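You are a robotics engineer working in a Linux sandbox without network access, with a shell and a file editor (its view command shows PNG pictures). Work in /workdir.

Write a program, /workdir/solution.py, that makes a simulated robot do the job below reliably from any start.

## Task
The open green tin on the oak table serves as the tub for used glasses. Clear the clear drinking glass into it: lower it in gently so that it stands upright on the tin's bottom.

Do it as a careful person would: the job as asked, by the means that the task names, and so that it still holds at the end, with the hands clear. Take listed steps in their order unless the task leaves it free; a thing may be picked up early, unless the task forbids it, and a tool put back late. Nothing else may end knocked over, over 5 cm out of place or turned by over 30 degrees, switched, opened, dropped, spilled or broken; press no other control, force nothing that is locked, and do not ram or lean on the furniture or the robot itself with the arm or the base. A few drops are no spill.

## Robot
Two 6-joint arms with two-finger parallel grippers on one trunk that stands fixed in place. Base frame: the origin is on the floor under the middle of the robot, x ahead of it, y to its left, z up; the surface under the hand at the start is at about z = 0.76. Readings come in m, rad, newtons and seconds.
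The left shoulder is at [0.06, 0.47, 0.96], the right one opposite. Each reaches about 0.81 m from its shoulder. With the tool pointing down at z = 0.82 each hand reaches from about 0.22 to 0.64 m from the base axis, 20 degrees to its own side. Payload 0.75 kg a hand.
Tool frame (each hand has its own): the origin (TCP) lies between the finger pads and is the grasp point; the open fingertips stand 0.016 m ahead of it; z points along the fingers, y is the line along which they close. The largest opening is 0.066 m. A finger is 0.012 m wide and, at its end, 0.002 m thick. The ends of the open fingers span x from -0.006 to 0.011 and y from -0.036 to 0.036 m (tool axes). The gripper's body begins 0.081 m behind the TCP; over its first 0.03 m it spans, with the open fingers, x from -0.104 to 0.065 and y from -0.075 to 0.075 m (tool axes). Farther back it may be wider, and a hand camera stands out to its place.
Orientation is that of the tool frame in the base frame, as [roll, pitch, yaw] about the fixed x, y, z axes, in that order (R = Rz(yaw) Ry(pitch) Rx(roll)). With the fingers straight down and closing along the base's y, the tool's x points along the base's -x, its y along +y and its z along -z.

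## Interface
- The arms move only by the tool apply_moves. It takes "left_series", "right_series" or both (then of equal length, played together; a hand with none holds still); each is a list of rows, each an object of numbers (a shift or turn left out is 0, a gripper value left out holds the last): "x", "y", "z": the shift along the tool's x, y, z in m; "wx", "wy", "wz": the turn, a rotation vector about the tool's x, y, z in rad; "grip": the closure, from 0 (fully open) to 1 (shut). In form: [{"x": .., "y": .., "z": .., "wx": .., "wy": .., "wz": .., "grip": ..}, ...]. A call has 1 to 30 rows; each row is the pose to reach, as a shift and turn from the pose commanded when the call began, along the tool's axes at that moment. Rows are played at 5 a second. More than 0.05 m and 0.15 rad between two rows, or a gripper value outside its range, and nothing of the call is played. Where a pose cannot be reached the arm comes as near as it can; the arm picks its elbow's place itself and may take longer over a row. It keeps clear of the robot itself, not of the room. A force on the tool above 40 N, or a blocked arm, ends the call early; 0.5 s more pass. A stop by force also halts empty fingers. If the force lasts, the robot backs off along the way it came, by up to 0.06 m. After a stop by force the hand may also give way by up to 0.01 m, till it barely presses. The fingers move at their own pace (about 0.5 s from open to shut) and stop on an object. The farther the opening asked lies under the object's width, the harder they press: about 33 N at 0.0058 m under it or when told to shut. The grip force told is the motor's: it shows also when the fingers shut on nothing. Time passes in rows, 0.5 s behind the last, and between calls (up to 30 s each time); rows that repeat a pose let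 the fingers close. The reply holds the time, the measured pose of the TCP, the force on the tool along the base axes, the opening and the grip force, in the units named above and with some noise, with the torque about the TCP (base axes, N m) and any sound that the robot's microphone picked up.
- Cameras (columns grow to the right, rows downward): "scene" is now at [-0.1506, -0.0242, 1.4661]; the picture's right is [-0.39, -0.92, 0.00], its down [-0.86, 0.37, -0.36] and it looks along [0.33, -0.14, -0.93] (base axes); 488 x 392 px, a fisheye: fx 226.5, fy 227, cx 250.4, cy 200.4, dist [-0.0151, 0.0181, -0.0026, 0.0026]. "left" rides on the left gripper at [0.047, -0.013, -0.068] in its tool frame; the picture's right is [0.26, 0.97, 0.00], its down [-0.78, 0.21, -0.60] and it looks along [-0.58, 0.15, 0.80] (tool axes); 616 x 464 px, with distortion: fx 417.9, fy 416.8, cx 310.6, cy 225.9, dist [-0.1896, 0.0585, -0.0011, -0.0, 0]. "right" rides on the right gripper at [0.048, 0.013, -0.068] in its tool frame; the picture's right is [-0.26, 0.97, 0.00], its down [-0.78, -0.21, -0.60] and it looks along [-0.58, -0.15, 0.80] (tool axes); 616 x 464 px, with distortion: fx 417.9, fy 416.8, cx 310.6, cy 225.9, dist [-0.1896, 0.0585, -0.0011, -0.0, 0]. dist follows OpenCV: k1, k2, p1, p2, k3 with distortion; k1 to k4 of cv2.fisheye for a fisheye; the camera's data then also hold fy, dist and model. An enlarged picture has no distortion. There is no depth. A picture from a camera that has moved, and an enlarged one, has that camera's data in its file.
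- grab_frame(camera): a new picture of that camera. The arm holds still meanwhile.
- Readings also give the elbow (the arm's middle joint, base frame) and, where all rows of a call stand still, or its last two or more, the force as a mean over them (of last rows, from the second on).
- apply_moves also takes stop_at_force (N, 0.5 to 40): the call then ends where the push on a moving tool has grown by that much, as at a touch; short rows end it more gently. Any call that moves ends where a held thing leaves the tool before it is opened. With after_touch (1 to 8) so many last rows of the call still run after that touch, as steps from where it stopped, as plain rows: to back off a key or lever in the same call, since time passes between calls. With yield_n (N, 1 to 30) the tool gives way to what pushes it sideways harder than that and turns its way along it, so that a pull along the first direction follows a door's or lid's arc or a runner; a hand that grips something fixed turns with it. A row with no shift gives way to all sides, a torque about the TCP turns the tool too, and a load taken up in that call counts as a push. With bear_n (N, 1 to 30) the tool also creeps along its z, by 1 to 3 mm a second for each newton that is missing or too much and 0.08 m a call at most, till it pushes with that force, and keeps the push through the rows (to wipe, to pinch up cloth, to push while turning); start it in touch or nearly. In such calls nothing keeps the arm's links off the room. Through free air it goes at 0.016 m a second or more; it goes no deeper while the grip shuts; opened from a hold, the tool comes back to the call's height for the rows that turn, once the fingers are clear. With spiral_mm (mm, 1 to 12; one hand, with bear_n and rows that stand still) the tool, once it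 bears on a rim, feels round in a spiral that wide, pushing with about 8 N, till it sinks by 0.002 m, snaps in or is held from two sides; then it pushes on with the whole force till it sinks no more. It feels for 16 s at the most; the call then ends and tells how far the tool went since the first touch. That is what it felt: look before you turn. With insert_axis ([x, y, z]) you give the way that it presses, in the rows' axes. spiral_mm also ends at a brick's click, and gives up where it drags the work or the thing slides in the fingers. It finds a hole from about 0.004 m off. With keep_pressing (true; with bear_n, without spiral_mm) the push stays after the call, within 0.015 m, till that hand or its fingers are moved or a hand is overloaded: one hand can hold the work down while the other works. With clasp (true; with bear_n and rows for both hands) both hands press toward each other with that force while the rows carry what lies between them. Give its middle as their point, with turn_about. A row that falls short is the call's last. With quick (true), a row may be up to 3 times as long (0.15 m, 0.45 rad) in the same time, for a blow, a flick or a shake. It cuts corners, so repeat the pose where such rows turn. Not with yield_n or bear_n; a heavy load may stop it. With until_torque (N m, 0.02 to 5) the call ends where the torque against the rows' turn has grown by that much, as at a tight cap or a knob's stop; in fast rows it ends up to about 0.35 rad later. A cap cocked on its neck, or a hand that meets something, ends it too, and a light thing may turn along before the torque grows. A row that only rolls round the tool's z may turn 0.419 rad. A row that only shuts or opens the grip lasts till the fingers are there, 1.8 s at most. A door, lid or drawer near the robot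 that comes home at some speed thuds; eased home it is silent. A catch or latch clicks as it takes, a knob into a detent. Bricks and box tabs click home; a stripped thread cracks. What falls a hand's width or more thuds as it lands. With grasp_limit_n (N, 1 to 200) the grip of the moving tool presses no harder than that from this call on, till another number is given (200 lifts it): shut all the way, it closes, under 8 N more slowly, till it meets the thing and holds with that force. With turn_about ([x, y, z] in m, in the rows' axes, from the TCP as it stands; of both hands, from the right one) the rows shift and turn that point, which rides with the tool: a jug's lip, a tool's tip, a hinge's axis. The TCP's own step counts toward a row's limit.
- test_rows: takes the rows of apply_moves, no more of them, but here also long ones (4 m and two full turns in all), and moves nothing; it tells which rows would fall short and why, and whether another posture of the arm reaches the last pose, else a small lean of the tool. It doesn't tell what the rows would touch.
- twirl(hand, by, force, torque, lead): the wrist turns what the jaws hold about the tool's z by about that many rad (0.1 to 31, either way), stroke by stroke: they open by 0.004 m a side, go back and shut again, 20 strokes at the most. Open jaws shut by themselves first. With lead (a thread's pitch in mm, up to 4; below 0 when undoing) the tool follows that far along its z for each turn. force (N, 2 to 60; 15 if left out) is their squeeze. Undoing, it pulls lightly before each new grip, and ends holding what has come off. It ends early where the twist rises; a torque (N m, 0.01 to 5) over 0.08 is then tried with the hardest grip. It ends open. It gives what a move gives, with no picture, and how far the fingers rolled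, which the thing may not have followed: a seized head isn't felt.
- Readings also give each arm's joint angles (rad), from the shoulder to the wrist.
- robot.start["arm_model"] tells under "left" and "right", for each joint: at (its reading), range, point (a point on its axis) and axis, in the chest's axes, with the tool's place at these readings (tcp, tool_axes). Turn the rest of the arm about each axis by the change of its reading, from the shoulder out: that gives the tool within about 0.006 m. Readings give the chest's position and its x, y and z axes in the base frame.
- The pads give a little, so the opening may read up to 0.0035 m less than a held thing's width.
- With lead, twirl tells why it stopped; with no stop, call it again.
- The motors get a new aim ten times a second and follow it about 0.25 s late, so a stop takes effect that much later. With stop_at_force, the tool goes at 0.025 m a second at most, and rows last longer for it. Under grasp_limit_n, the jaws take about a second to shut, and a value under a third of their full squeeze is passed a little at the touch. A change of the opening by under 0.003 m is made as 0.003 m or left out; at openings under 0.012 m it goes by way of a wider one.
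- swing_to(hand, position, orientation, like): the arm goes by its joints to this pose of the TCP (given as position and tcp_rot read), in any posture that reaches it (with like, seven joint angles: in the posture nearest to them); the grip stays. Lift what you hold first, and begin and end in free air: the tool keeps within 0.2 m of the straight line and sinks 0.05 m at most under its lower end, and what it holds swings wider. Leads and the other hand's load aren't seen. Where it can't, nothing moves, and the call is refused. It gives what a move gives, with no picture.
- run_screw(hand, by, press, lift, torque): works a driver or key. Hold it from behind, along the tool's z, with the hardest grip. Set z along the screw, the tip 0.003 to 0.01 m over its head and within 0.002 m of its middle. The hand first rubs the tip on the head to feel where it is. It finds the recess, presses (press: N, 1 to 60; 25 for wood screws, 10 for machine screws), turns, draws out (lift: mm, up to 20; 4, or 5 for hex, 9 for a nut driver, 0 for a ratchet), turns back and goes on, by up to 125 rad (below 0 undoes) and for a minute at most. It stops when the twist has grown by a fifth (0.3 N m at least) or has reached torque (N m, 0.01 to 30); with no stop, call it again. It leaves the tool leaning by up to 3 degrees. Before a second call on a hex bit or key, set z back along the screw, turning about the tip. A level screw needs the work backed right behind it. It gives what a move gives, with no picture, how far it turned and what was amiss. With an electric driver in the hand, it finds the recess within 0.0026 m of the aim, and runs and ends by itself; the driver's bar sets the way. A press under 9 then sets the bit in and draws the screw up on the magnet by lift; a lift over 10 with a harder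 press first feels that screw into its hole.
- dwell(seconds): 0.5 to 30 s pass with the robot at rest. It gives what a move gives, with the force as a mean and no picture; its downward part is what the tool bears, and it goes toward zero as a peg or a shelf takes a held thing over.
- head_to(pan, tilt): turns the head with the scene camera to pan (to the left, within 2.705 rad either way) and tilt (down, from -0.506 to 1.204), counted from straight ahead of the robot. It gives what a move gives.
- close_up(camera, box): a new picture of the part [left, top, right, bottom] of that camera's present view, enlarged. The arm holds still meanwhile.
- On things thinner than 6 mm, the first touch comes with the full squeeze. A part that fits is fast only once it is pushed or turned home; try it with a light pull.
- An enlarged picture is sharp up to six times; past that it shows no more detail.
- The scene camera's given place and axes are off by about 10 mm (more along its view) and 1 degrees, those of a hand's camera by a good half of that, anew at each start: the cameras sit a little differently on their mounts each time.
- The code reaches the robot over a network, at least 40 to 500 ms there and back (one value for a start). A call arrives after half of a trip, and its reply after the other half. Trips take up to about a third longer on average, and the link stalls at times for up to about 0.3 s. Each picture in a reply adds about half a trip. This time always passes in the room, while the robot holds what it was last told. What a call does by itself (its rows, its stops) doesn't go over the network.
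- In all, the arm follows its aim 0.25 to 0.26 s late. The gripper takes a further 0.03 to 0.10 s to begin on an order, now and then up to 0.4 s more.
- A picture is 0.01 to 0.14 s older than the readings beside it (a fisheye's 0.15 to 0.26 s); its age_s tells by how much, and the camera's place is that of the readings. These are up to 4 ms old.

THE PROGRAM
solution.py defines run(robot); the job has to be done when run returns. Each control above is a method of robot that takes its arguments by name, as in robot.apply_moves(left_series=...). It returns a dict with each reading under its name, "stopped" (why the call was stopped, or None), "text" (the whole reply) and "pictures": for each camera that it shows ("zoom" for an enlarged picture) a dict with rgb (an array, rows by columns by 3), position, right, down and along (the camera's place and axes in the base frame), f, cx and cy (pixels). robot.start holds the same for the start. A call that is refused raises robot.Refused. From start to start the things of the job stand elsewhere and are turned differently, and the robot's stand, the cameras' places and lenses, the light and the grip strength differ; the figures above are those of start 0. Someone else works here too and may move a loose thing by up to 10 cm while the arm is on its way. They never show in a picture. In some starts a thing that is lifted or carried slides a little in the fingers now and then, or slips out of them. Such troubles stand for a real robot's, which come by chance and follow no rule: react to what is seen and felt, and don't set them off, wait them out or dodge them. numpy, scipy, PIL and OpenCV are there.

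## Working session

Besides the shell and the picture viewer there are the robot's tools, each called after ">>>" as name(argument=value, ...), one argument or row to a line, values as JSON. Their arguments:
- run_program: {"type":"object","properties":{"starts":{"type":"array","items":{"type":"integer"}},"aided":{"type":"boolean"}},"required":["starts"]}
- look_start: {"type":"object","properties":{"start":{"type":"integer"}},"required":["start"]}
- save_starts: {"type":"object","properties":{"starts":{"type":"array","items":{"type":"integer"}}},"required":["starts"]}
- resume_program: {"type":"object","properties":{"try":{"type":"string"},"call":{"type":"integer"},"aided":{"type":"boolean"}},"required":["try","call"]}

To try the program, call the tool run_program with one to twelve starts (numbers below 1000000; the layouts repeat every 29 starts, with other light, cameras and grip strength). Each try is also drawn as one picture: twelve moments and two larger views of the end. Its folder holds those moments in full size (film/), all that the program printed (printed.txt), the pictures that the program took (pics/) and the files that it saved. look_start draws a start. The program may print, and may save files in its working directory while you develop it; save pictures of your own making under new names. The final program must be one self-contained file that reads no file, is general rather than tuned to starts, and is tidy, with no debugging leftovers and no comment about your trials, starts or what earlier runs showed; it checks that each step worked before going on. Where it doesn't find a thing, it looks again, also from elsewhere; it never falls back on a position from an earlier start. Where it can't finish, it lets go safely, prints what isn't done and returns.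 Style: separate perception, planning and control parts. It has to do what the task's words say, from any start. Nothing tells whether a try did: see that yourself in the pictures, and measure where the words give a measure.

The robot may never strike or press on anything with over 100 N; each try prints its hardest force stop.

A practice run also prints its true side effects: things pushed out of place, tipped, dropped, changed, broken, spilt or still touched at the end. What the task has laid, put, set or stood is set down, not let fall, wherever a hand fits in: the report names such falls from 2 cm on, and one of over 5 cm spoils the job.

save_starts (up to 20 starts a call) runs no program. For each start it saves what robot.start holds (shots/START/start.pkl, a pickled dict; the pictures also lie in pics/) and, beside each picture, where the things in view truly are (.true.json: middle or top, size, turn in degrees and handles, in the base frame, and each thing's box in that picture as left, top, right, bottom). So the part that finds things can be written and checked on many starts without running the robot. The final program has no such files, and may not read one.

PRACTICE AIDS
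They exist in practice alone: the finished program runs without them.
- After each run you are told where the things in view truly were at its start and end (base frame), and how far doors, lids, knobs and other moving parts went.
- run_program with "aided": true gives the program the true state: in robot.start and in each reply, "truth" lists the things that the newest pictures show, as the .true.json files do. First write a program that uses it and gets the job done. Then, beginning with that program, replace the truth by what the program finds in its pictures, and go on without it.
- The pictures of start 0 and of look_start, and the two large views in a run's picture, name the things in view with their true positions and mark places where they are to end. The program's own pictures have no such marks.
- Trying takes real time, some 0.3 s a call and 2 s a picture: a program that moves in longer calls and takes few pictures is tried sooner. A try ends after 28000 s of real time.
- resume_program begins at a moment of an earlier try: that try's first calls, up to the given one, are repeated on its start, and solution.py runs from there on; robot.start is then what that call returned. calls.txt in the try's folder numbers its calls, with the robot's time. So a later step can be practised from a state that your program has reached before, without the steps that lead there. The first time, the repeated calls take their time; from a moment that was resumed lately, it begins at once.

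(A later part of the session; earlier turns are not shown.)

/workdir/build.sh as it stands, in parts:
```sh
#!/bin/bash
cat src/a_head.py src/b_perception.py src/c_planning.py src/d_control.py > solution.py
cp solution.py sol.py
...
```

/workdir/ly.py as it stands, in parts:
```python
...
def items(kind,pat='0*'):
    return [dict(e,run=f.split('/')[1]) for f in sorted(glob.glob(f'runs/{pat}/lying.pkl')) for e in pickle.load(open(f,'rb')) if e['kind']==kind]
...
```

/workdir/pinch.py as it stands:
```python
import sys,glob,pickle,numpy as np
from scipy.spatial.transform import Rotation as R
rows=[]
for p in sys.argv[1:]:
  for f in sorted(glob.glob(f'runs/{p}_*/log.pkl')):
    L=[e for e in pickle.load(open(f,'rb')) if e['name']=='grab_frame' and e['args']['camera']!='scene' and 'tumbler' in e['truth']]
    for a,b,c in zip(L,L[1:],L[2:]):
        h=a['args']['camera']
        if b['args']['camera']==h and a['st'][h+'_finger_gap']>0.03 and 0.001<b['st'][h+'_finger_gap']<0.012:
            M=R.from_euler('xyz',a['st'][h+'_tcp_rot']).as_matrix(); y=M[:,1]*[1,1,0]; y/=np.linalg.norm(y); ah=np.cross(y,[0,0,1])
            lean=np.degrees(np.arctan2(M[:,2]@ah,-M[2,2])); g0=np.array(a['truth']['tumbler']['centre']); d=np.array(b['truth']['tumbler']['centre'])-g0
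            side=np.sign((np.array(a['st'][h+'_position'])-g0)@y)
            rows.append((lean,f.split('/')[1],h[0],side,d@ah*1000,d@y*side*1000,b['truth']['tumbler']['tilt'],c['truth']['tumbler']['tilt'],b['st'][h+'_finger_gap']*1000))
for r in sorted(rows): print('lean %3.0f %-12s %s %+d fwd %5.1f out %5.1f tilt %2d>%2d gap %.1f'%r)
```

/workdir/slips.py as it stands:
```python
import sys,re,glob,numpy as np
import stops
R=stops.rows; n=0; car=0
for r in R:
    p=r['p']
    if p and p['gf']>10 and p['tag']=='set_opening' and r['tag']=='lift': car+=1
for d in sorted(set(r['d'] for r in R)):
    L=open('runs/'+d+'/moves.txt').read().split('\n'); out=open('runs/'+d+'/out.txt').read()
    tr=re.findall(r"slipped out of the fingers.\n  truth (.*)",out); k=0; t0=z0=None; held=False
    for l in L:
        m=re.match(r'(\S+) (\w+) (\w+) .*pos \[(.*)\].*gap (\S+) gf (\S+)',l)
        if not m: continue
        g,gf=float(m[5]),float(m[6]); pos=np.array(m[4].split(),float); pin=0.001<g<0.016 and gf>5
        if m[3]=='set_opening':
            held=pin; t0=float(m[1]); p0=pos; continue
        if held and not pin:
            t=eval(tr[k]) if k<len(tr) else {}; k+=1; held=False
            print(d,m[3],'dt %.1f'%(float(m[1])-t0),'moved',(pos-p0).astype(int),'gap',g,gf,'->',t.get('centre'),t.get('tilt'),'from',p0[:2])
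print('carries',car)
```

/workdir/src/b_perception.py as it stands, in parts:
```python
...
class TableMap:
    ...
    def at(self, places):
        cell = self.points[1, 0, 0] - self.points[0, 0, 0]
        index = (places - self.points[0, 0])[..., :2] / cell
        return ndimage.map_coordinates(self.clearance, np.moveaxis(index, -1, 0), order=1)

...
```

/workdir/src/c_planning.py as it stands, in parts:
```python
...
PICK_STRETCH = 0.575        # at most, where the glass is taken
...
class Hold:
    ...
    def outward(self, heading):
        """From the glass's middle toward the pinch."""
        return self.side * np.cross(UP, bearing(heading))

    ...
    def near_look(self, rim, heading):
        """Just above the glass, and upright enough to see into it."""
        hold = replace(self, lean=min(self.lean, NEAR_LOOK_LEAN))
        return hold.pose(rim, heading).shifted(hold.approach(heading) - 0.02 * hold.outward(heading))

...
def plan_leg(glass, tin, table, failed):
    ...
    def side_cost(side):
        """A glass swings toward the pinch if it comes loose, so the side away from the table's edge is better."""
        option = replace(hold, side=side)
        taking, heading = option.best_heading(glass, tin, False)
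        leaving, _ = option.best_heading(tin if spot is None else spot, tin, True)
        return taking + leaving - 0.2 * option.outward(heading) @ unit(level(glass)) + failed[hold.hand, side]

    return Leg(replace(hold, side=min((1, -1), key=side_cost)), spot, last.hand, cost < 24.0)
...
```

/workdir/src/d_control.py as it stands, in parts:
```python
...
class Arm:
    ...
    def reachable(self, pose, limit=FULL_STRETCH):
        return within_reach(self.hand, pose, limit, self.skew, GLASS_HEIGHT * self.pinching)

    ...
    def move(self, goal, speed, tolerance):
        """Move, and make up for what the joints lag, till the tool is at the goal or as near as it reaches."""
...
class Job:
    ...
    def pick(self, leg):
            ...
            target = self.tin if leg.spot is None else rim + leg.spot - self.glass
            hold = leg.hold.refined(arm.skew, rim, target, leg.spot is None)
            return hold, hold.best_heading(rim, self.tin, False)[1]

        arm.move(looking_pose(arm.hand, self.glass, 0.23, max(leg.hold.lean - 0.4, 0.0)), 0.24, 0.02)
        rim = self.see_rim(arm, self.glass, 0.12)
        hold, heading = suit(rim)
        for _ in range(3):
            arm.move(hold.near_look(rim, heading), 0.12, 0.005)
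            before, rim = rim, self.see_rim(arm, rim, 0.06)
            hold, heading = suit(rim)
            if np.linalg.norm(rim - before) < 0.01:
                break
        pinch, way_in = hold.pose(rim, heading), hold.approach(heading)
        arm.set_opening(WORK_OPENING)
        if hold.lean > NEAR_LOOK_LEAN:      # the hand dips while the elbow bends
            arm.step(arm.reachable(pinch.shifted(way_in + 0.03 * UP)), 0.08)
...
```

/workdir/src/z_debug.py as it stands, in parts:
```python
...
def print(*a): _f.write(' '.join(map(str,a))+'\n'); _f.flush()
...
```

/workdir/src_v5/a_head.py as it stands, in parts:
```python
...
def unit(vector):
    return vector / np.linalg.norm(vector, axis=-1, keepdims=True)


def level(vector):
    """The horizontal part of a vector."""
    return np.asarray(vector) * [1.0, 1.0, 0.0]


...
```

>>> run_program(
  starts=[2,31,60,205,1046,350,379,14,15,73,4,5],
  aided=true,
)

```text
start 2: the program ran to its end; ended at 135 s after 129 calls; force stops 2, the hardest at 40 N; side effects: none; picture: runs/038_start2/film.png
truly, at the start (base frame, m): tumbler middle [0.705, -0.156, 0.806], turned 67.0 degrees; games tin middle [0.683, 0.189, 0.802], turned 144.0 degrees
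truly, at the end (base frame, m): tumbler middle [0.67, 0.189, 0.81], turned 43.0 degrees; games tin middle [0.683, 0.189, 0.802], turned 144.0 degrees
truly, parts that move: right table drawer slides from 0 (shut) to 330 (open) mm: 0 at the start, 0 to 0 on the way, 0 at the end; remote channel key slides from 0 (shut) to 2 (open) mm: -0 at the start, -0 to -0 on the way, -0 at the end; remote quieter key slides from 0 (shut) to 2 (open) mm: -0 at the start, -0 to -0 on the way, -0 at the end; remote mute key slides from 0 (shut) to 2 (open) mm: -0 at the start, -0 to -0 on the way, -0 at the end; left table drawer slides from 0 (shut) to 330 (open) mm: 0 at the start, 0 to 0 on the way, 0 at the end; remote power key slides from 0 (shut) to 2 (open) mm: -0 at the start, -0 to -0 on the way, -0 at the end; remote louder key slides from 0 (shut) to 2 (open) mm: -0 at the start, -0 to -0 on the way, -0 at the end

start 31: the program ran to its end; ended at 146 s after 116 calls; force stops 0; side effects: none; picture: runs/038_start31/film.png
truly, at the start (base frame, m): tumbler middle [0.705, -0.156, 0.806], turned 67.0 degrees; games tin middle [0.683, 0.189, 0.802], turned 144.0 degrees
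truly, at the end (base frame, m): tumbler middle [0.652, 0.201, 0.81], turned 74.0 degrees; games tin middle [0.683, 0.189, 0.802], turned 144.0 degrees
truly, parts that move: right table drawer slides from 0 (shut) to 330 (open) mm: 0 at the start, 0 to 0 on the way, 0 at the end; remote mute key slides from 0 (shut) to 2 (open) mm: -0 at the start, -0 to -0 on the way, -0 at the end; left table drawer slides from 0 (shut) to 330 (open) mm: 0 at the start, 0 to 0 on the way, 0 at the end; remote power key slides from 0 (shut) to 2 (open) mm: -0 at the start, -0 to -0 on the way, -0 at the end; remote louder key slides from 0 (shut) to 2 (open) mm: -0 at the start, -0 to -0 on the way, -0 at the end; remote quieter key slides from 0 (shut) to 2 (open) mm: -0 at the start, -0 to -0 on the way, -0 at the end

start 60: the program ran to its end; ended at 182 s after 164 calls; force stops 0; side effects: none; picture: runs/038_start60/film.png
truly, at the start (base frame, m): tumbler middle [0.705, -0.156, 0.806], turned 67.0 degrees; games tin middle [0.683, 0.189, 0.802], turned 144.0 degrees
truly, at the end (base frame, m): tumbler middle [0.661, 0.208, 0.81], turned 11.0 degrees; games tin middle [0.681, 0.188, 0.802], turned 143.0 degrees
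truly, parts that move: right table drawer slides from 0 (shut) to 330 (open) mm: 0 at the start, 0 to 0 on the way, 0 at the end; left table drawer slides from 0 (shut) to 330 (open) mm: 0 at the start, 0 to 0 on the way, 0 at the end; remote power key slides from 0 (shut) to 2 (open) mm: -0 at the start, -0 to -0 on the way, -0 at the end; remote louder key slides from 0 (shut) to 2 (open) mm: -0 at the start, -0 to -0 on the way, -0 at the end; remote channel key slides from 0 (shut) to 2 (open) mm: -0 at the start, -0 to -0 on the way, -0 at the end; remote quieter key slides from 0 (shut) to 2 (open) mm: -0 at the start, -0 to -0 on the way, -0 at the end; remote mute key slides from 0 (shut) to 2 (open) mm: -0 at the start, -0 to -0 on the way, -0 at the end

start 205: the program ran to its end; ended at 171 s after 157 calls; force stops 0; side effects: none; picture: runs/038_start205/film.png
truly, at the start (base frame, m): tumbler middle [0.705, -0.156, 0.806], turned 67.0 degrees; games tin middle [0.683, 0.189, 0.802], turned 144.0 degrees
truly, at the end (base frame, m): tumbler middle [0.65, 0.203, 0.81], turned 109.0 degrees; games tin middle [0.679, 0.187, 0.802], turned 142.0 degrees
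truly, parts that move: right table drawer slides from 0 (shut) to 330 (open) mm: 0 at the start, 0 to 0 on the way, 0 at the end; remote mute key slides from 0 (shut) to 2 (open) mm: -0 at the start, -0 to -0 on the way, -0 at the end; left table drawer slides from 0 (shut) to 330 (open) mm: 0 at the start, 0 to 0 on the way, 0 at the end; remote power key slides from 0 (shut) to 2 (open) mm: -0 at the start, -0 to -0 on the way, -0 at the end; remote louder key slides from 0 (shut) to 2 (open) mm: -0 at the start, -0 to -0 on the way, -0 at the end; remote quieter key slides from 0 (shut) to 2 (open) mm: -0 at the start, -0 to -0 on the way, -0 at the end

start 1046: the program ran to its end; ended at 243 s after 167 calls; force stops 0; side effects: none; picture: runs/038_start1046/film.png
truly, at the start (base frame, m): tumbler middle [0.705, -0.156, 0.806], turned 67.0 degrees; games tin middle [0.683, 0.189, 0.802], turned 144.0 degrees
truly, at the end (base frame, m): tumbler middle [0.654, 0.194, 0.81], turned 94.0 degrees; games tin middle [0.683, 0.189, 0.802], turned 144.0 degrees
truly, parts that move: right table drawer slides from 0 (shut) to 330 (open) mm: 0 at the start, 0 to 0 on the way, 0 at the end; remote power key slides from 0 (shut) to 2 (open) mm: -0 at the start, -0 to -0 on the way, -0 at the end; remote louder key slides from 0 (shut) to 2 (open) mm: -0 at the start, -0 to -0 on the way, -0 at the end; remote channel key slides from 0 (shut) to 2 (open) mm: -0 at the start, -0 to -0 on the way, -0 at the end; remote mute key slides from 0 (shut) to 2 (open) mm: -0 at the start, -0 to -0 on the way, -0 at the end; left table drawer slides from 0 (shut) to 330 (open) mm: 0 at the start, 0 to 0 on the way, 0 at the end; remote quieter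 key slides from 0 (shut) to 2 (open) mm: -0 at the start, -0 to -0 on the way, -0 at the end

start 350: the program ran to its end; ended at 141 s after 118 calls; force stops 0; side effects: none; picture: runs/038_start350/film.png
truly, at the start (base frame, m): tumbler middle [0.705, -0.156, 0.806], turned 67.0 degrees; games tin middle [0.683, 0.189, 0.802], turned 144.0 degrees
truly, at the end (base frame, m): tumbler middle [0.659, 0.2, 0.81], turned 89.0 degrees; games tin middle [0.683, 0.189, 0.802], turned 144.0 degrees
truly, parts that move: right table drawer slides from 0 (shut) to 330 (open) mm: 0 at the start, 0 to 0 on the way, 0 at the end; left table drawer slides from 0 (shut) to 330 (open) mm: 0 at the start, 0 to 0 on the way, 0 at the end; remote power key slides from 0 (shut) to 2 (open) mm: -0 at the start, -0 to -0 on the way, -0 at the end; remote louder key slides from 0 (shut) to 2 (open) mm: -0 at the start, -0 to -0 on the way, -0 at the end; remote quieter key slides from 0 (shut) to 2 (open) mm: -0 at the start, -0 to -0 on the way, -0 at the end; remote mute key slides from 0 (shut) to 2 (open) mm: -0 at the start, -0 to -0 on the way, -0 at the end

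start 379: the program ran to its end; ended at 156 s after 132 calls; force stops 2, the hardest at 40 N; side effects: none; picture: runs/038_start379/film.png
truly, at the start (base frame, m): tumbler middle [0.705, -0.156, 0.806], turned 67.0 degrees; games tin middle [0.683, 0.189, 0.802], turned 144.0 degrees
truly, at the end (base frame, m): tumbler middle [0.654, 0.198, 0.81], turned 71.0 degrees; games tin middle [0.683, 0.189, 0.802], turned 144.0 degrees
truly, parts that move: right table drawer slides from 0 (shut) to 330 (open) mm: 0 at the start, 0 to 0 on the way, 0 at the end; remote power key slides from 0 (shut) to 2 (open) mm: -0 at the start, -0 to -0 on the way, -0 at the end; remote louder key slides from 0 (shut) to 2 (open) mm: -0 at the start, -0 to -0 on the way, -0 at the end; remote channel key slides from 0 (shut) to 2 (open) mm: -0 at the start, -0 to -0 on the way, -0 at the end; left table drawer slides from 0 (shut) to 330 (open) mm: 0 at the start, 0 to 0 on the way, 0 at the end; remote quieter key slides from 0 (shut) to 2 (open) mm: -0 at the start, -0 to -0 on the way, -0 at the end; remote mute key slides from 0 (shut) to 2 (open) mm: -0 at the start, -0 to -0 on the way, -0 at the end

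start 14: the program ran to its end; ended at 164 s after 122 calls; force stops 0; side effects: none; picture: runs/038_start14/film.png
truly, at the start (base frame, m): tumbler middle [0.656, -0.142, 0.806], turned 3.0 degrees; games tin middle [0.681, 0.235, 0.802], turned -137.0 degrees
truly, at the end (base frame, m): tumbler middle [0.666, 0.242, 0.81], turned 11.0 degrees; games tin middle [0.681, 0.235, 0.802], turned -137.0 degrees
truly, parts that move: remote power key slides from 0 (shut) to 2 (open) mm: -0 at the start, -0 to -0 on the way, -0 at the end; right table drawer slides from 0 (shut) to 330 (open) mm: 0 at the start, 0 to 0 on the way, 0 at the end; remote louder key slides from 0 (shut) to 2 (open) mm: -0 at the start, -0 to -0 on the way, -0 at the end; left table drawer slides from 0 (shut) to 330 (open) mm: 0 at the start, 0 to 0 on the way, 0 at the end; remote channel key slides from 0 (shut) to 2 (open) mm: -0 at the start, -0 to -0 on the way, -0 at the end; remote quieter key slides from 0 (shut) to 2 (open) mm: -0 at the start, -0 to -0 on the way, -0 at the end; remote mute key slides from 0 (shut) to 2 (open) mm: -0 at the start, -0 to -0 on the way, -0 at the end

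start 15: the program ran to its end; ended at 183 s after 155 calls; force stops 0; side effects: none; picture: runs/038_start15/film.png
truly, at the start (base frame, m): tumbler middle [0.675, -0.151, 0.806], turned 40.0 degrees; games tin middle [0.681, 0.223, 0.802], turned 129.0 degrees
truly, at the end (base frame, m): tumbler middle [0.672, 0.231, 0.81], turned 33.0 degrees; games tin middle [0.681, 0.223, 0.802], turned 129.0 degrees
truly, parts that move: remote power key slides from 0 (shut) to 2 (open) mm: -0 at the start, -0 to -0 on the way, -0 at the end; right table drawer slides from 0 (shut) to 330 (open) mm: 0 at the start, 0 to 0 on the way, 0 at the end; remote louder key slides from 0 (shut) to 2 (open) mm: -0 at the start, -0 to -0 on the way, -0 at the end; remote quieter key slides from 0 (shut) to 2 (open) mm: -0 at the start, -0 to -0 on the way, -0 at the end; remote channel key slides from 0 (shut) to 2 (open) mm: -0 at the start, -0 to -0 on the way, -0 at the end; left table drawer slides from 0 (shut) to 330 (open) mm: 0 at the start, 0 to 0 on the way, 0 at the end; remote mute key slides from 0 (shut) to 2 (open) mm: -0 at the start, -0 to -0 on the way, -0 at the end

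start 73: the program ran to its end; ended at 120 s after 112 calls; force stops 0; side effects: none; picture: runs/038_start73/film.png
truly, at the start (base frame, m): tumbler middle [0.675, -0.151, 0.806], turned 40.0 degrees; games tin middle [0.681, 0.223, 0.802], turned 129.0 degrees
truly, at the end (base frame, m): tumbler middle [0.659, 0.234, 0.81], turned 54.0 degrees; games tin middle [0.681, 0.223, 0.802], turned 129.0 degrees
truly, parts that move: remote power key slides from 0 (shut) to 2 (open) mm: -0 at the start, -0 to -0 on the way, -0 at the end; remote louder key slides from 0 (shut) to 2 (open) mm: -0 at the start, -0 to -0 on the way, -0 at the end; right table drawer slides from 0 (shut) to 330 (open) mm: 0 at the start, 0 to 0 on the way, 0 at the end; remote quieter key slides from 0 (shut) to 2 (open) mm: -0 at the start, -0 to -0 on the way, -0 at the end; remote channel key slides from 0 (shut) to 2 (open) mm: -0 at the start, -0 to -0 on the way, -0 at the end; left table drawer slides from 0 (shut) to 330 (open) mm: 0 at the start, 0 to 0 on the way, 0 at the end; remote mute key slides from 0 (shut) to 2 (open) mm: -0 at the start, -0 to -0 on the way, -0 at the end

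start 4: the program ran to its end; ended at 136 s after 112 calls; force stops 0; side effects: none; picture: runs/038_start4/film.png
truly, at the start (base frame, m): tumbler middle [0.503, -0.138, 0.806], turned 89.0 degrees; games tin middle [0.44, 0.14, 0.802], turned 88.0 degrees; remote louder key middle [0.624, 0.37, 0.784], slid to -0.0 (shut 0.0, open 0.002)
truly, at the end (base frame, m): tumbler middle [0.437, 0.144, 0.81], turned 132.0 degrees; games tin middle [0.44, 0.14, 0.802], turned 88.0 degrees; lid middle [0.37, 0.65, 0.777], turned 90.0 degrees
truly, parts that move: remote louder key slides from 0 (shut) to 2 (open) mm: -0 at the start, -0 to -0 on the way, -0 at the end; remote power key slides from 0 (shut) to 2 (open) mm: -0 at the start, -0 to -0 on the way, -0 at the end; remote channel key slides from 0 (shut) to 2 (open) mm: -0 at the start, -0 to -0 on the way, -0 at the end; right table drawer slides from 0 (shut) to 330 (open) mm: 0 at the start, 0 to 0 on the way, 0 at the end; remote quieter key slides from 0 (shut) to 2 (open) mm: -0 at the start, -0 to -0 on the way, -0 at the end; remote mute key slides from 0 (shut) to 2 (open) mm: -0 at the start, -0 to -0 on the way, -0 at the end

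start 5: the program ran to its end; ended at 120 s after 105 calls; force stops 0; side effects: none; picture: runs/038_start5/film.png
truly, at the start (base frame, m): tumbler middle [0.441, -0.165, 0.806], turned 11.0 degrees; games tin middle [0.459, 0.137, 0.802], turned -163.0 degrees
truly, at the end (base frame, m): tumbler middle [0.453, 0.12, 0.81], turned 24.0 degrees; games tin middle [0.459, 0.137, 0.802], turned -163.0 degrees; lid middle [0.42, 0.5, 0.777], turned 90.0 degrees
truly, parts that move: left table drawer slides from 0 (shut) to 330 (open) mm: 0 at the start, 0 to 0 on the way, 0 at the end; remote power key slides from 0 (shut) to 2 (open) mm: -0 at the start, -0 to -0 on the way, -0 at the end; right table drawer slides from 0 (shut) to 330 (open) mm: 0 at the start, 0 to 0 on the way, 0 at the end; remote louder key slides from 0 (shut) to 2 (open) mm: -0 at the start, -0 to -0 on the way, -0 at the end; remote channel key slides from 0 (shut) to 2 (open) mm: -0 at the start, -0 to -0 on the way, -0 at the end; remote quieter key slides from 0 (shut) to 2 (open) mm: -0 at the start, -0 to -0 on the way, -0 at the end; remote mute key slides from 0 (shut) to 2 (open) mm: -0 at the start, -0 to -0 on the way, -0 at the end
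```

```bash
cd /workdir && for s in 2 31 60 205 1046 350 379 14 15 73; do echo == $s; grep -E "^(plan|  slide| lifted| closed|Setback|  truth|  STOP)" runs/038_start$s/out.txt | tail -n +2 | sed -e 's/ F [-0-9.]* / /; s/tcp \[[^]]*\] //; s/foot [0-9.]* //; s/  */ /g; s/.size.*yaw/yaw/' | cut -c1-110; done; grep -h -B1 STOP runs/038_start{2,379}/moves.txt | cut -c1-140
```

```text
== 2
plan right 52.5 -1 [621 40 760] left
 STOPPED apply_moves stopped in row 1 (right hand): the force on the tool passed its limit at 40 N (the readin
 closed t39.1 gap 0.0069 str 0.565 | glass [ 712 -159 808] tilt 3 intool [33 15 32]
 slide [-20 -12 0] room 0.132
 lifted t41.7 gap 0.0067 str 0.546 | glass [ 683 -174 839] tilt 2 intool [33 16 34]
plan left 42.5 -1 None left
 STOPPED apply_moves stopped in row 3 (left hand): the force on the tool passed its limit at 40 N (the reading
 closed t93.0 gap 0.0067 str 0.574 | glass [622 20 808] tilt 3 intool [27 18 32]
 slide [-14 36 0] room 0.049
 lifted t98.1 gap 0.0042 str 0.553 | glass [612 56 932] tilt 11 intool [19 22 40]
== 31
plan right 52.5 -1 [621 39 760] left
 closed t37.5 gap 0.0072 str 0.568 | glass [ 708 -158 807] tilt 2 intool [31 14 31]
 slide [-24 -12 0] room 0.129
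 lifted t41.0 gap 0.0065 str 0.546 | glass [ 677 -174 839] tilt 1 intool [31 15 34]
plan left 42.5 -1 None left
 closed t96.5 gap 0.0075 str 0.577 | glass [625 12 807] tilt 2 intool [29 16 31]
 slide [-16 38 0] room 0.050
 lifted t102.6 gap 0.0073 str 0.552 | glass [604 57 933] tilt 4 intool [28 20 30]
== 60
plan right 50.0 -1 [617 37 760] left
 closed t32.3 gap 0.0077 str 0.569 | glass [ 707 -160 808] tilt 4 intool [30 15 28]
 slide [-24 -14 0] room 0.131
 lifted t34.9 gap 0.0065 str 0.544 | glass [ 678 -178 841] tilt 1 intool [28 16 33]
 STOPPED apply_moves stopped in row 8 (right hand): the held thing left the tool; the commanded pose is now th
Setback: the glass slipped out of the fingers.
 truth {'name': 'tumbler', 'centre': [0.697, -0.2, 0.806], yaw': 15.0, 'tilt': 0, 'foot_top_z': [0.76, 0.852]}
plan right 45.0 -1 [617 35 760] left
 closed t62.3 gap 0.0067 str 0.554 | glass [ 698 -203 809] tilt 5 intool [24 18 29]
 slide [-12 -4 0] room 0.122
 lifted t64.8 gap 0.0046 str 0.548 | glass [ 686 -207 839] tilt 6 intool [21 19 37]
plan left 45.0 -1 None left
 closed t112.2 gap 0.0068 str 0.574 | glass [635 26 808] tilt 3 intool [28 17 32]
 slide [-24 22 0] room 0.062
Setback: the glass slipped out of the fingers.
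 truth {'name': 'tumbler', 'centre': [0.607, 0.045, 0.807], yaw': 20.0, 'tilt': 1, 'foot_top_z': [0.76, 0.853]
plan left 35.0 -1 None left
 closed t139.8 gap 0.0064 str 0.573 | glass [615 45 807] tilt 3 intool [20 21 32]
 slide [-18 28 0] room 0.042
 lifted t144.7 gap 0.0055 str 0.556 | glass [596 80 937] tilt 9 intool [17 27 30]
== 205
plan right 47.5 -1 [616 33 760] left
 closed t31.2 gap 0.0073 str 0.568 | glass [ 707 -160 808] tilt 3 intool [30 14 29]
 slide [-24 -10 0] room 0.133
 lifted t33.9 gap 0.0063 str 0.546 | glass [ 678 -173 841] tilt 1 intool [29 17 34]
 STOPPED apply_moves stopped in row 9 (right hand): the held thing left the tool; the commanded pose is now th
Setback: the glass slipped out of the fingers.
 truth {'name': 'tumbler', 'centre': [0.702, -0.15, 0.806], yaw': 50.0, 'tilt': 0, 'foot_top_z': [0.76, 0.852]
plan right 47.5 1 [615 33 760] left
Setback: the glass is no longer where it was seen.
 truth {'name': 'tumbler', 'centre': [0.648, -0.169, 0.806], yaw': 49.0, 'tilt': 0, 'foot_top_z': [0.76, 0.852
plan right 40.0 1 [615 23 760] left
 closed t75.8 gap 0.0059 str 0.542 | glass [ 649 -174 809] tilt 5 intool [ 31 -52 28]
 lifted t78.0 gap 0.0056 str 0.551 | glass [ 643 -174 844] tilt 3 intool [ 31 -48 30]
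plan left 40.0 -1 None left
 closed t124.7 gap 0.0066 str 0.575 | glass [618 21 807] tilt 3 intool [24 18 33]
 slide [-14 36 0] room 0.050
 lifted t129.5 gap 0.0066 str 0.557 | glass [599 64 935] tilt 3 intool [24 22 32]
== 1046
plan right 47.5 -1 [616 33 760] left
 closed t40.4 gap 0.007 str 0.568 | glass [ 707 -158 808] tilt 3 intool [30 15 30]
 slide [-24 -12 0] room 0.127
 lifted t44.3 gap 0.0064 str 0.545 | glass [ 677 -174 840] tilt 1 intool [29 16 34]
 STOPPED apply_moves stopped in row 6 (right hand): the held thing left the tool; the commanded pose is now th
Setback: the glass slipped out of the fingers.
 truth {'name': 'tumbler', 'centre': [0.711, -0.22, 0.806], yaw': 35.0, 'tilt': 0, 'foot_top_z': [0.76, 0.852]
plan right 42.5 -1 [615 21 760] left
Setback: the glass is no longer where it was seen.
 truth {'name': 'tumbler', 'centre': [0.644, -0.157, 0.806], yaw': 35.0, 'tilt': 0, 'foot_top_z': [0.76, 0.852
plan right 40.0 -1 [618 25 760] left
 closed t97.4 gap 0.007 str 0.537 | glass [ 643 -158 807] tilt 2 intool [25 19 26]
 STOPPED apply_moves stopped in row 7 (right hand): the held thing left the tool; the commanded pose is now th
Setback: the glass slipped out of the fingers.
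 truth {'name': 'tumbler', 'centre': [0.644, -0.165, 0.806], yaw': 40.0, 'tilt': 0, 'foot_top_z': [0.76, 0.852
plan right 40.0 1 [617 25 760] left
 closed t133.2 gap 0.0059 str 0.543 | glass [ 647 -171 811] tilt 10 intool [ 29 -54 25]
 lifted t136.0 gap 0.0057 str 0.551 | glass [ 639 -171 850] tilt 9 intool [ 29 -51 26]
plan left 47.5 1 None left
 closed t195.8 gap 0.0068 str 0.574 | glass [631 6 808] tilt 3 intool [ 39 -55 20]
 slide [-20 28 0] room 0.061
 lifted t202.7 gap 0.0042 str 0.549 | glass [611 34 924] tilt 2 intool [ 41 -54 33]
== 350
plan right 50.0 -1 [613 32 760] left
 closed t35.7 gap 0.0079 str 0.565 | glass [ 708 -160 807] tilt 2 intool [33 13 29]
 slide [-22 -10 0] room 0.136
 lifted t38.7 gap 0.007 str 0.546 | glass [ 681 -173 839] tilt 1 intool [32 15 32]
plan left 40.0 -1 None left
 closed t92.2 gap 0.0068 str 0.571 | glass [618 23 807] tilt 2 intool [26 18 33]
 slide [-12 32 0] room 0.050
 slide [-2 12 0] room 0.050
 lifted t100.2 gap 0.0068 str 0.551 | glass [602 69 936] tilt 3 intool [25 21 31]
== 379
plan right 50.0 -1 [617 36 760] left
Setback: the glass is no longer where it was seen.
 truth {'name': 'tumbler', 'centre': [0.66, -0.179, 0.806], yaw': 67.0, 'tilt': 0, 'foot_top_z': [0.76, 0.852]
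 STOPPED apply_moves stopped in row 4 (right hand): the force on the tool passed its limit at 40 N (the readin
 STOPPED apply_moves stopped in row 3 (right hand): the force on the tool passed its limit at 40 N (the readin
plan right 40.0 -1 [618 24 760] left
 closed t60.6 gap 0.0074 str 0.539 | glass [ 658 -181 808] tilt 3 intool [24 19 24]
 lifted t62.8 gap 0.0074 str 0.545 | glass [ 653 -182 854] tilt 3 intool [24 21 25]
plan left 45.0 1 None left
 closed t116.1 gap 0.0053 str 0.575 | glass [624 8 811] tilt 9 intool [ 32 -58 16]
 slide [-16 34 0] room 0.052
 lifted t121.5 gap 0.004 str 0.552 | glass [612 51 933] tilt 12 intool [ 27 -53 27]
== 14
plan right 42.5 -1 [614 36 760] left
Setback: the glass is no longer where it was seen.
 truth {'name': 'tumbler', 'centre': [0.624, -0.211, 0.806], yaw': 0.0, 'tilt': 0, 'foot_top_z': [0.76, 0.852]
plan right 37.5 -1 [618 16 760] left
 closed t57.1 gap 0.0058 str 0.506 | glass [ 626 -209 807] tilt 2 intool [24 33 26]
 lifted t59.8 gap 0.0058 str 0.515 | glass [ 618 -210 846] tilt 4 intool [23 34 26]
plan left 40.0 1 None left
 closed t114.1 gap 0.0067 str 0.572 | glass [607 19 808] tilt 4 intool [ 30 -45 22]
 slide [-6 44 0] room 0.038
 slide [12 28 0] room 0.038
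 lifted t122.0 gap 0.0046 str 0.550 | glass [615 96 937] tilt 9 intool [ 22 -45 27]
== 15
plan right 42.5 -1 [617 25 760] left
 closed t32.5 gap 0.0071 str 0.552 | glass [ 674 -150 807] tilt 2 intool [28 29 30]
 lifted t34.8 gap 0.0062 str 0.560 | glass [ 671 -152 844] tilt 2 intool [25 31 32]
plan left 42.5 1 None left
 closed t82.6 gap 0.0071 str 0.572 | glass [616 18 808] tilt 3 intool [ 33 -36 26]
 slide [-4 44 0] room 0.047
Setback: the glass slipped out of the fingers.
 truth {'name': 'tumbler', 'centre': [0.616, 0.059, 0.81], yaw': 49.0, 'tilt': 4, 'foot_top_z': [0.761, 0.859]
plan left 32.5 -1 None left
 closed t112.0 gap 0.0062 str 0.567 | glass [617 59 807] tilt 2 intool [23 31 32]
 slide [-8 32 0] room 0.046
Setback: the glass slipped out of the fingers.
 truth {'name': 'tumbler', 'centre': [0.608, 0.088, 0.809], yaw': 42.0, 'tilt': 2, 'foot_top_z': [0.762, 0.857
plan left 30.0 1 None left
 closed t141.2 gap 0.006 str 0.558 | glass [605 88 808] tilt 3 intool [ 21 -35 24]
 slide [-10 14 0] room 0.038
 slide [ 0 14 0] room 0.038
 lifted t147.8 gap 0.006 str 0.551 | glass [589 120 932] tilt 3 intool [ 21 -34 25]
== 73
plan right 45.0 -1 [622 32 760] left
 closed t32.3 gap 0.007 str 0.552 | glass [ 675 -151 806] tilt 1 intool [28 28 31]
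 lifted t34.4 gap 0.0059 str 0.560 | glass [ 670 -151 842] tilt 3 intool [25 30 32]
plan left 42.5 1 None left
 closed t78.4 gap 0.0063 str 0.575 | glass [621 20 808] tilt 3 intool [ 33 -37 28]
 slide [-10 42 0] room 0.049
 slide [ 4 14 0] room 0.049
 lifted t84.5 gap 0.0053 str 0.550 | glass [612 78 934] tilt 6 intool [ 31 -37 31]
24.6 right locate str 0.589 cmd r 4 z 7 pos [ 688 -162  900] Fr 13.1 Fz -2.9 |F| 13.4 Fb -5.0 gap 0.066 gf 0.0 
25.7 right locate str 0.586 cmd r -6 z -10 pos [ 684 -164  886] Fr -26.1 Fz -3.9 |F| 26.4 Fb 0.0 gap 0.066 gf 0.1 STOP
--
83.6 left set_opening str 0.586 cmd r 0 z 0 pos [602  46 885] Fr 4.1 Fz -5.4 |F| 6.9 Fb -6.0 gap 0.042 gf 0.1 
84.6 left set_opening str 0.582 cmd r -7 z 34 pos [600  43 893] Fr -35.9 Fz -1.6 |F| 36.0 Fb 4.3 gap 0.042 gf 0.0 STOP
--
25.5 right locate str 0.588 cmd r 4 z 13 pos [ 685 -165  888] Fr -22.4 Fz -4.7 |F| 22.9 Fb -1.2 gap 0.066 gf 0.1 
27.6 right survey str 0.588 cmd r 3 z 104 pos [ 686 -165  900] Fr -34.8 Fz -2.4 |F| 34.9 Fb 3.5 gap 0.066 gf 0.0 STOP
--
31.3 right survey str 0.595 cmd r 2 z 29 pos [ 692 -161  984] Fr -15.5 Fz -8.2 |F| 17.5 Fb -3.4 gap 0.066 gf 0.1 
32.4 right survey str 0.592 cmd r -509 z 119 pos [ 688 -164  984] Fr -35.0 Fz -7.9 |F| 35.9 Fb 2.6 gap 0.066 gf 0.0 STOP
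```

```bash
cd /workdir && cat > sl3.py <<'EOF'
import glob,re,numpy as np,collections
S=collections.defaultdict(lambda:dict(n=0,s=0,gf={},runs=[]))
for d in sorted(glob.glob('runs/0*_start*')):
    n=int(d[5:8]); st=int(d.split('start')[1])
    if n<12 or n in(26,27,28): continue
    try: L=open(d+'/moves.txt').read().split('\n'); out=open(d+'/out.txt').read()
    except: continue
    k=out.count('  hold lean'); s=out.count('slipped')
    S[st]['n']+=k; S[st]['s']+=s; S[st]['runs'].append(f'{s}/{k}')
    for l in L:
        m=re.match(r'(\S+) (\w+) (\w+) .*gap (\S+) gf (\S+)',l)
        if m and m[3]=='lift' and 0.001<float(m[4])<0.016: S[st]['gf'].setdefault(m[2][0],[]).append(float(m[5]))
for st,v in sorted(S.items(),key=lambda kv:-kv[1]['s']):
    if v['s'] or v['n']>=5: print(st,'L',st%29,v['s'],v['n'],{h:round(float(np.median(g)),1) for h,g in v['gf'].items()},' '.join(v['runs']))
print(sorted(round(float(np.median(sum(v['gf'].values(),[])))) for v in S.values() if v['gf']))
EOF
python3 sl3.py; for s in 60 205 1046; do grep -B3 -m1 "STOP" runs/038_start$s/moves.txt | cut -c1-140; done; grep -B2 -A1 "slide.*gap 0.000\|slide.*gap 0.0 " runs/038_start{15,60}/moves.txt | cut -c14-160
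```

```text
2 L 2 5 38 {'r': 33.0, 'l': 33.0} 0/0 1/8 0/10 0/9 0/2 0/2 4/5 0/2
15 L 15 3 20 {'r': 23.9, 'l': 24.0} 0/3 0/3 0/3 1/3 0/2 0/2 2/4
60 L 2 3 10 {'r': 33.0, 'l': 32.8} 1/4 0/2 2/4
1046 L 2 3 7 {'r': 33.0, 'l': 33.0} 1/3 2/4
205 L 2 2 6 {'r': 33.0, 'l': 33.0} 1/3 1/3
73 L 15 1 5 {'r': 25.1, 'l': 25.1} 0/0 0/0 1/3 0/2
1013 L 27 1 2 {'l': 32.8} 1/2
1026 L 11 1 1 {'r': 32.9} 1/1
119 L 3 1 2 {'l': 32.2} 1/2
125 L 9 1 2 {'l': 29.1} 1/2
127 L 11 1 1 {'r': 33.1} 1/1
6 L 6 1 2 {'r': 30.8} 1/2
14 L 14 0 16 {'r': 21.1, 'l': 21.0} 0/0 0/6 0/2 0/2 0/2 0/2 0/2
31 L 2 0 30 {'r': 29.1, 'l': 29.0} 0/10 0/10 0/4 0/2 0/2 0/2
43 L 14 0 18 {'r': 33.1, 'l': 33.0} 0/7 0/3 0/4 0/2 0/2
44 L 15 0 10 {'r': 31.0, 'l': 30.8} 0/2 0/2 0/2 0/2 0/2
[21, 22, 22, 23, 23, 24, 25, 26, 26, 27, 27, 27, 28, 28, 29, 29, 29, 29, 29, 30, 30, 30, 31, 31, 31, 31, 31, 32, 32, 32, 33, 33, 33, 33, 33, 33, 33, 33, 33, 33, 33, 33, 33, 33, 33, 33, 33, 33, 33, 33, 33, 33, 33, 33, 33, 33, 33, 33, 33, 33, 33, 33, 33, 33, 33, 33, 33, 33, 33, 33, 33, 33, 33, 33, 33, 33]
32.3 right set_opening str 0.569 cmd r 0 z 0 pos [ 713 -178  848] Fr -26.1 Fz 4.7 |F| 26.5 Fb 5.6 gap 0.0077 gf 33.1 
33.5 right slide str 0.545 cmd r -26 z 41 pos [ 686 -194  854] Fr 30.0 Fz -8.8 |F| 31.4 Fb -10.6 gap 0.0065 gf 32.8 
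34.9 right slide str 0.544 cmd r 0 z 36 pos [ 682 -196  883] Fr -3.4 Fz -11.9 |F| 12.4 Fb -11.4 gap 0.0065 gf 32.9 
37.3 right slide str 0.554 cmd r 40 z 9 pos [ 669 -131  916] Fr 14.6 Fz 2.6 |F| 14.9 Fb 0.3 gap 0.0 gf 24.8 STOP
31.2 right set_opening str 0.568 cmd r 0 z 0 pos [ 712 -177  849] Fr -21.2 Fz 3.6 |F| 21.5 Fb 4.4 gap 0.0073 gf 33.2 
32.4 right slide str 0.546 cmd r -24 z 41 pos [ 686 -191  852] Fr 31.0 Fz -9.0 |F| 32.3 Fb -10.8 gap 0.0063 gf 33.2 
33.9 right slide str 0.546 cmd r 0 z 37 pos [ 682 -192  884] Fr -3.8 Fz -12.7 |F| 13.3 Fb -12.2 gap 0.0063 gf 33.3 
36.5 right slide str 0.558 cmd r 39 z 6 pos [ 660 -100  923] Fr 16.2 Fz 0.4 |F| 16.2 Fb -2.1 gap 0.0 gf 24.4 STOP
40.4 right set_opening str 0.568 cmd r 0 z 0 pos [ 712 -176  849] Fr -5.9 Fz 4.7 |F| 7.6 Fb 4.9 gap 0.007 gf 32.9 
42.2 right slide str 0.545 cmd r -25 z 41 pos [ 685 -190  855] Fr 29.5 Fz -10.0 |F| 31.2 Fb -11.8 gap 0.0064 gf 32.8 
44.3 right slide str 0.545 cmd r 0 z 34 pos [ 681 -192  883] Fr -3.4 Fz -11.9 |F| 12.4 Fb -11.4 gap 0.0064 gf 32.9 
47.0 right slide str 0.552 cmd r 40 z 9 pos [ 674 -148  913] Fr -2.1 Fz -1.5 |F| 2.5 Fb -1.2 gap 0.0 gf 24.7 STOP
t60/moves.txt-33.5 right slide str 0.545 cmd r -26 z 41 pos [ 686 -194  854] Fr 30.0 Fz -8.8 |F| 31.4 Fb -10.6 gap 0.0065 gf 32.8 
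t60/moves.txt-34.9 right slide str 0.544 cmd r 0 z 36 pos [ 682 -196  883] Fr -3.4 Fz -11.9 |F| 12.4 Fb -11.4 gap 0.0065 gf 32.9 
t60/moves.txt:37.3 right slide str 0.554 cmd r 40 z 9 pos [ 669 -131  916] Fr 14.6 Fz 2.6 |F| 14.9 Fb 0.3 gap 0.0 gf 24.8 STOP
t60/moves.txt-38.4 right set_opening str 0.554 cmd r 0 z 0 pos [ 669 -131  916] Fr 3.5 Fz 0.1 |F| 3.5 Fb -0.4 gap 0.0417 gf 0.0 
```

```bash
cd /workdir && for s in 038_start15 038_start60 037_start2; do echo == $s; grep -B1 -A1 " slide .*cmd r -[12]" runs/$s/moves.txt | grep left | cut -c1-140; done; python3 slips.py 013 018 023 024 025 029 037 038 2>&1 | tail -30 | cut -c1-170
```

```text
== 038_start15
82.6 left set_opening str 0.572 cmd r 0 z 0 pos [632  55 846] Fr -25.0 Fz 4.0 |F| 25.3 Fb 5.3 gap 0.0071 gf 24.3 
83.9 left slide str 0.548 cmd r -27 z 41 pos [627  99 856] Fr 28.0 Fz -5.6 |F| 28.6 Fb -7.9 gap 0.0085 gf 0.1 
85.7 left set_opening str 0.547 cmd r 0 z 0 pos [627 101 860] Fr 22.8 Fz -4.9 |F| 23.3 Fb -6.9 gap 0.0416 gf 0.0 
112.0 left set_opening str 0.567 cmd r 0 z 0 pos [590  39 844] Fr 8.1 Fz 4.5 |F| 9.3 Fb 3.9 gap 0.0062 gf 24.2 
113.3 left slide str 0.547 cmd r -23 z 41 pos [577  70 859] Fr 27.7 Fz -3.8 |F| 28.0 Fb -6.9 gap 0.0083 gf 0.2 
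114.7 left set_opening str 0.546 cmd r 0 z 0 pos [576  72 858] Fr 16.4 Fz -6.2 |F| 17.5 Fb -8.0 gap 0.0421 gf 0.0 
141.2 left set_opening str 0.558 cmd r 0 z 0 pos [603 126 836] Fr -11.8 Fz 3.5 |F| 12.4 Fb 4.5 gap 0.006 gf 23.9 
142.6 left slide str 0.550 cmd r -14 z 41 pos [590 140 849] Fr 30.2 Fz -8.1 |F| 31.2 Fb -11.6 gap 0.006 gf 23.1 
143.8 left slide str 0.542 cmd r -8 z 4 pos [590 154 852] Fr 28.8 Fz -6.6 |F| 29.6 Fb -10.2 gap 0.006 gf 23.9 
== 038_start60
139.8 left set_opening str 0.573 cmd r 0 z 0 pos [595  33 843] Fr -33.1 Fz 1.1 |F| 33.1 Fb 3.4 gap 0.0064 gf 33.1 
140.9 left slide str 0.550 cmd r -29 z 42 pos [574  59 848] Fr 31.8 Fz -7.9 |F| 32.7 Fb -10.8 gap 0.0056 gf 33.1 
142.3 left slide str 0.548 cmd r 0 z 35 pos [569  64 876] Fr -1.0 Fz -13.1 |F| 13.1 Fb -12.8 gap 0.0056 gf 33.2 
== 037_start2
149.0 left set_opening str 0.571 cmd r 0 z 0 pos [632  54 842] Fr -33.0 Fz 3.6 |F| 33.2 Fb 5.1 gap 0.0055 gf 33.1 
150.2 left slide str 0.547 cmd r -26 z 42 pos [625  99 846] Fr 31.0 Fz -9.0 |F| 32.3 Fb -11.1 gap 0.0044 gf 32.4 
151.5 left slide str 0.547 cmd r 0 z 36 pos [622 102 876] Fr -2.2 Fz -12.1 |F| 12.3 Fb -11.7 gap 0.0021 gf 32.9 
177.8 left set_opening str 0.562 cmd r 0 z 0 pos [594  60 841] Fr -6.9 Fz 5.0 |F| 8.6 Fb 5.5 gap 0.0064 gf 32.9 
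179.1 left slide str 0.547 cmd r -17 z 41 pos [574  75 846] Fr 31.9 Fz -8.2 |F| 32.9 Fb -11.3 gap 0.0041 gf 33.6 
180.4 left slide str 0.548 cmd r 0 z 34 pos [571  77 874] Fr -2.2 Fz -12.3 |F| 12.5 Fb -11.8 gap 0.0041 gf 33.2 
013_start2 lift dt 3.4 moved [ 0 -2 45] gap 0.0 24.7 -> [0.686, -0.096, 0.806] 0 from [ 691. -106.]
018_start15 lift dt 3.9 moved [-26  22  55] gap 0.0 17.8 -> [0.614, 0.069, 0.806] 0 from [629.  53.]
018_start60 lift dt 2.9 moved [-2 -2 46] gap 0.0113 0.0 -> [0.674, -0.092, 0.808] 4 from [654. -74.]
023_start1013 lift dt 1.2 moved [-8 18 15] gap 0.0086 0.2 -> [0.338, -0.109, 0.811] 7 from [372. -96.]
023_start1026 lift dt 4.6 moved [ -2  -2 123] gap 0.0 25.9 -> [0.552, -0.182, 0.798] 87 from [ 470. -113.]
023_start1046 lift dt 4.1 moved [-33  24  43] gap 0.0 24.5 -> [0.615, 0.031, 0.806] 0 from [629.   4.]
023_start73 lift dt 2.6 moved [-28  23  38] gap 0.0123 0.1 -> [0.594, 0.055, 0.824] 4 from [628.  68.]
024_start119 lift dt 4.7 moved [-8 20 99] gap 0.0 24.8 -> [0.351, -0.063, 0.806] 0 from [363. -85.]
024_start125 lift dt 6.2 moved [-11  17  98] gap 0.0 22.8 -> [0.382, -0.042, 0.806] 0 from [412. -30.]
024_start127 tin_near dt 9.6 moved [-63  96 155] gap 0.0 25.4 -> [0.516, -0.151, 0.798] 87 from [ 471. -108.]
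025_start205 lift dt 5.9 moved [-74 145  81] gap 0.0 24.8 -> None None from [ 712. -176.]
029_start6 lift dt 5.5 moved [ -5  -2 130] gap 0.0 24.2 -> [0.591, -0.316, 0.798] 87 from [ 540. -212.]
037_start2 slide dt 4.9 moved [-47  53  62] gap 0.0 24.5 -> [0.696, -0.195, 0.806] 0 from [ 713. -177.]
037_start2 slide dt 1.1 moved [-17  41  10] gap 0.0057 0.7 -> [0.613, 0.005, 0.807] 1 from [652.  26.]
037_start2 slide dt 4.3 moved [-8 49 70] gap 0.0 25.9 -> [0.614, 0.073, 0.806] 0 from [632.  54.]
037_start2 slide dt 4.7 moved [-20  18  94] gap 0.0 25.8 -> [0.753, 0.214, 0.039] 85 from [594.  60.]
038_start1046 slide dt 6.6 moved [-38  28  64] gap 0.0 24.7 -> [0.711, -0.22, 0.806] 0 from [ 712. -176.]
038_start1046 lift dt 3.4 moved [-2 -2 48] gap 0.0 26.1 -> [0.644, -0.165, 0.806] 0 from [ 657. -175.]
038_start15 slide dt 1.3 moved [-5 44 10] gap 0.0085 0.1 -> [0.616, 0.059, 0.81] 4 from [632.  55.]
038_start15 slide dt 1.3 moved [-13  31  15] gap 0.0083 0.2 -> [0.608, 0.088, 0.809] 2 from [590.  39.]
038_start205 slide dt 5.3 moved [-52  77  74] gap 0.0 24.4 -> [0.702, -0.15, 0.806] 0 from [ 712. -177.]
038_start60 slide dt 5.0 moved [-44  47  68] gap 0.0 24.8 -> [0.697, -0.2, 0.806] 0 from [ 713. -178.]
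038_start60 slide dt 1.3 moved [-28  22   6] gap 0.0081 0.1 -> [0.607, 0.045, 0.807] 1 from [617.  15.]
carries 141
```

```bash
cd /workdir && python3 pinch.py 030 037 038 | awk '$2>=30' | sort -k4,4 -k5,5 -k2,2n | cut -c1-90
```

```text
lean  44 037_start2   l +1 fwd  -3.9 out  -8.4 tilt  7> 5 gap 5.5
lean  55 037_start2   l +1 fwd  -2.4 out  -5.9 tilt  4> 0 gap 5.9
lean  36 037_start2   l -1 fwd   0.1 out   1.4 tilt  3> 6 gap 6.4
lean  44 030_start2   l -1 fwd   1.7 out   2.7 tilt  3> 3 gap 6.9
lean  46 038_start2   l -1 fwd   1.7 out   2.7 tilt  3> 2 gap 6.7
lean  46 037_start2   r -1 fwd   4.6 out   2.2 tilt  4> 2 gap 6.5
lean  49 037_start2   r -1 fwd   2.2 out   3.6 tilt  2> 6 gap 7.5
lean  51 038_start2   r -1 fwd   6.1 out   4.6 tilt  3> 2 gap 6.9
lean  68 030_start2   r -1 fwd   2.2 out   6.0 tilt  3> 8 gap 8.8
lean  30 038_start15  l +1 fwd  -2.7 out   1.7 tilt  3> 1 gap 6.0
lean  35 030_start14  l +1 fwd  -2.1 out   0.9 tilt  3> 6 gap 7.0
lean  35 037_start14  l +1 fwd  -1.9 out  -1.2 tilt  3> 2 gap 6.7
lean  36 037_start43  l +1 fwd  -2.8 out  -1.5 tilt  3> 2 gap 6.2
lean  40 038_start14  l +1 fwd  -2.4 out  -2.7 tilt  4> 6 gap 6.7
lean  41 030_start15  l +1 fwd  -3.4 out   1.1 tilt  3> 3 gap 6.4
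lean  41 037_start15  l +1 fwd  -2.2 out   0.4 tilt  2> 2 gap 6.7
lean  41 037_start44  l +1 fwd  -1.2 out   0.7 tilt  2> 3 gap 6.2
lean  44 038_start15  l +1 fwd  -1.7 out  -1.5 tilt  3> 0 gap 7.1
lean  44 038_start73  l +1 fwd  -0.4 out  -2.2 tilt  3> 3 gap 6.3
lean  37 038_start15  l -1 fwd   1.4 out  -0.2 tilt  2> 0 gap 6.2
lean  38 038_start60  l -1 fwd   0.2 out   1.4 tilt  3> 7 gap 6.4
lean  46 037_start31  l -1 fwd   0.9 out   2.0 tilt  3> 6 gap 7.2
lean  48 038_start31  l -1 fwd   1.6 out   1.3 tilt  2> 3 gap 7.5
lean  48 038_start60  l -1 fwd   2.2 out   0.5 tilt  3> 0 gap 6.8
lean  38 038_start14  r -1 fwd   2.6 out  -1.0 tilt  2> 4 gap 5.8
lean  40 037_start43  r -1 fwd  -0.2 out  -6.3 tilt  6> 7 gap 6.2
lean  41 030_start15  r -1 fwd   0.2 out  -3.2 tilt  3> 4 gap 6.9
lean  41 037_start15  r -1 fwd  -1.7 out  -3.2 tilt  2> 3 gap 7.4
lean  41 037_start44  r -1 fwd   1.3 out  -0.5 tilt  1> 3 gap 7.1
lean  43 037_start14  r -1 fwd  -0.5 out   0.8 tilt  2> 4 gap 6.7
lean  43 038_start15  r -1 fwd  -0.8 out  -1.2 tilt  2> 2 gap 7.1
lean  43 038_start60  r -1 fwd   0.4 out   3.1 tilt  5> 3 gap 6.7
lean  43 038_start73  r -1 fwd   0.0 out  -0.0 tilt  1> 3 gap 7.0
lean  46 030_start14  r -1 fwd   3.2 out  -4.3 tilt  3> 2 gap 7.0
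lean  48 038_start60  r -1 fwd   1.0 out   4.4 tilt  4> 2 gap 7.7
lean  49 038_start31  r -1 fwd   2.4 out   2.7 tilt  2> 1 gap 7.2
lean  65 037_start31  r -1 fwd   3.0 out   4.8 tilt  4> 2 gap 8.5
lean  41 037_start363 l +1 fwd  -3.9 out  -1.0 tilt  3> 6 gap 6.0
lean  44 038_start379 l +1 fwd   1.5 out  -6.9 tilt  9> 6 gap 5.3
lean  51 038_start1046 l +1 fwd  -2.1 out  -5.3 tilt  3> 0 gap 6.8
lean  43 038_start205 l -1 fwd   2.3 out   1.9 tilt  3> 4 gap 6.6
lean  45 038_start350 l -1 fwd   0.9 out   2.0 tilt  2> 3 gap 6.8
lean  41 038_start1046 r +1 fwd  -0.2 out  -6.7 tilt 10> 9 gap 5.9
lean  41 038_start205 r +1 fwd  -1.4 out  -4.9 tilt  5> 3 gap 5.9
lean  40 038_start1046 r -1 fwd  -1.4 out   0.4 tilt  2> 0 gap 7.0
lean  41 038_start379 r -1 fwd  -2.7 out   0.9 tilt  3> 3 gap 7.4
lean  49 038_start1046 r -1 fwd   1.5 out   2.4 tilt  3> 1 gap 7.0
lean  49 038_start205 r -1 fwd   1.0 out   4.4 tilt  3> 1 gap 7.3
lean  51 038_start350 r -1 fwd   2.0 out   4.6 tilt  2> 1 gap 7.9
lean  64 037_start363 r -1 fwd  -0.6 out  -1.3 tilt  3> 4 gap 9.6
```

```bash
cd /workdir && python3 - <<'EOF'
def sub(path, old, new):
    s=open(path).read(); assert s.count(old)==1,(path,old,s.count(old)); open(path,'w').write(s.replace(old,new))
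H,P,C,D='src/a_head.py','src/b_perception.py','src/c_planning.py','src/d_control.py'
sub(C,'''        return taking + leaving - 0.2 * option.outward(heading) @ unit(level(glass)) + failed[hold.hand, side]
''','''        to_edge = -option.outward(heading) @ unit(level(glass))
        return taking + leaving + (0.5 if table.at(glass[None])[0] < 0.07 else 0.2) * to_edge + failed[hold.hand, side]
''')
sub(D,'''arm.move(hold.near_look(rim, heading), 0.12, 0.005)''','''arm.move(arm.reachable(hold.near_look(rim, heading), PICK_STRETCH), 0.12, 0.005)''')
EOF
./build.sh dev
```

```text
built
```

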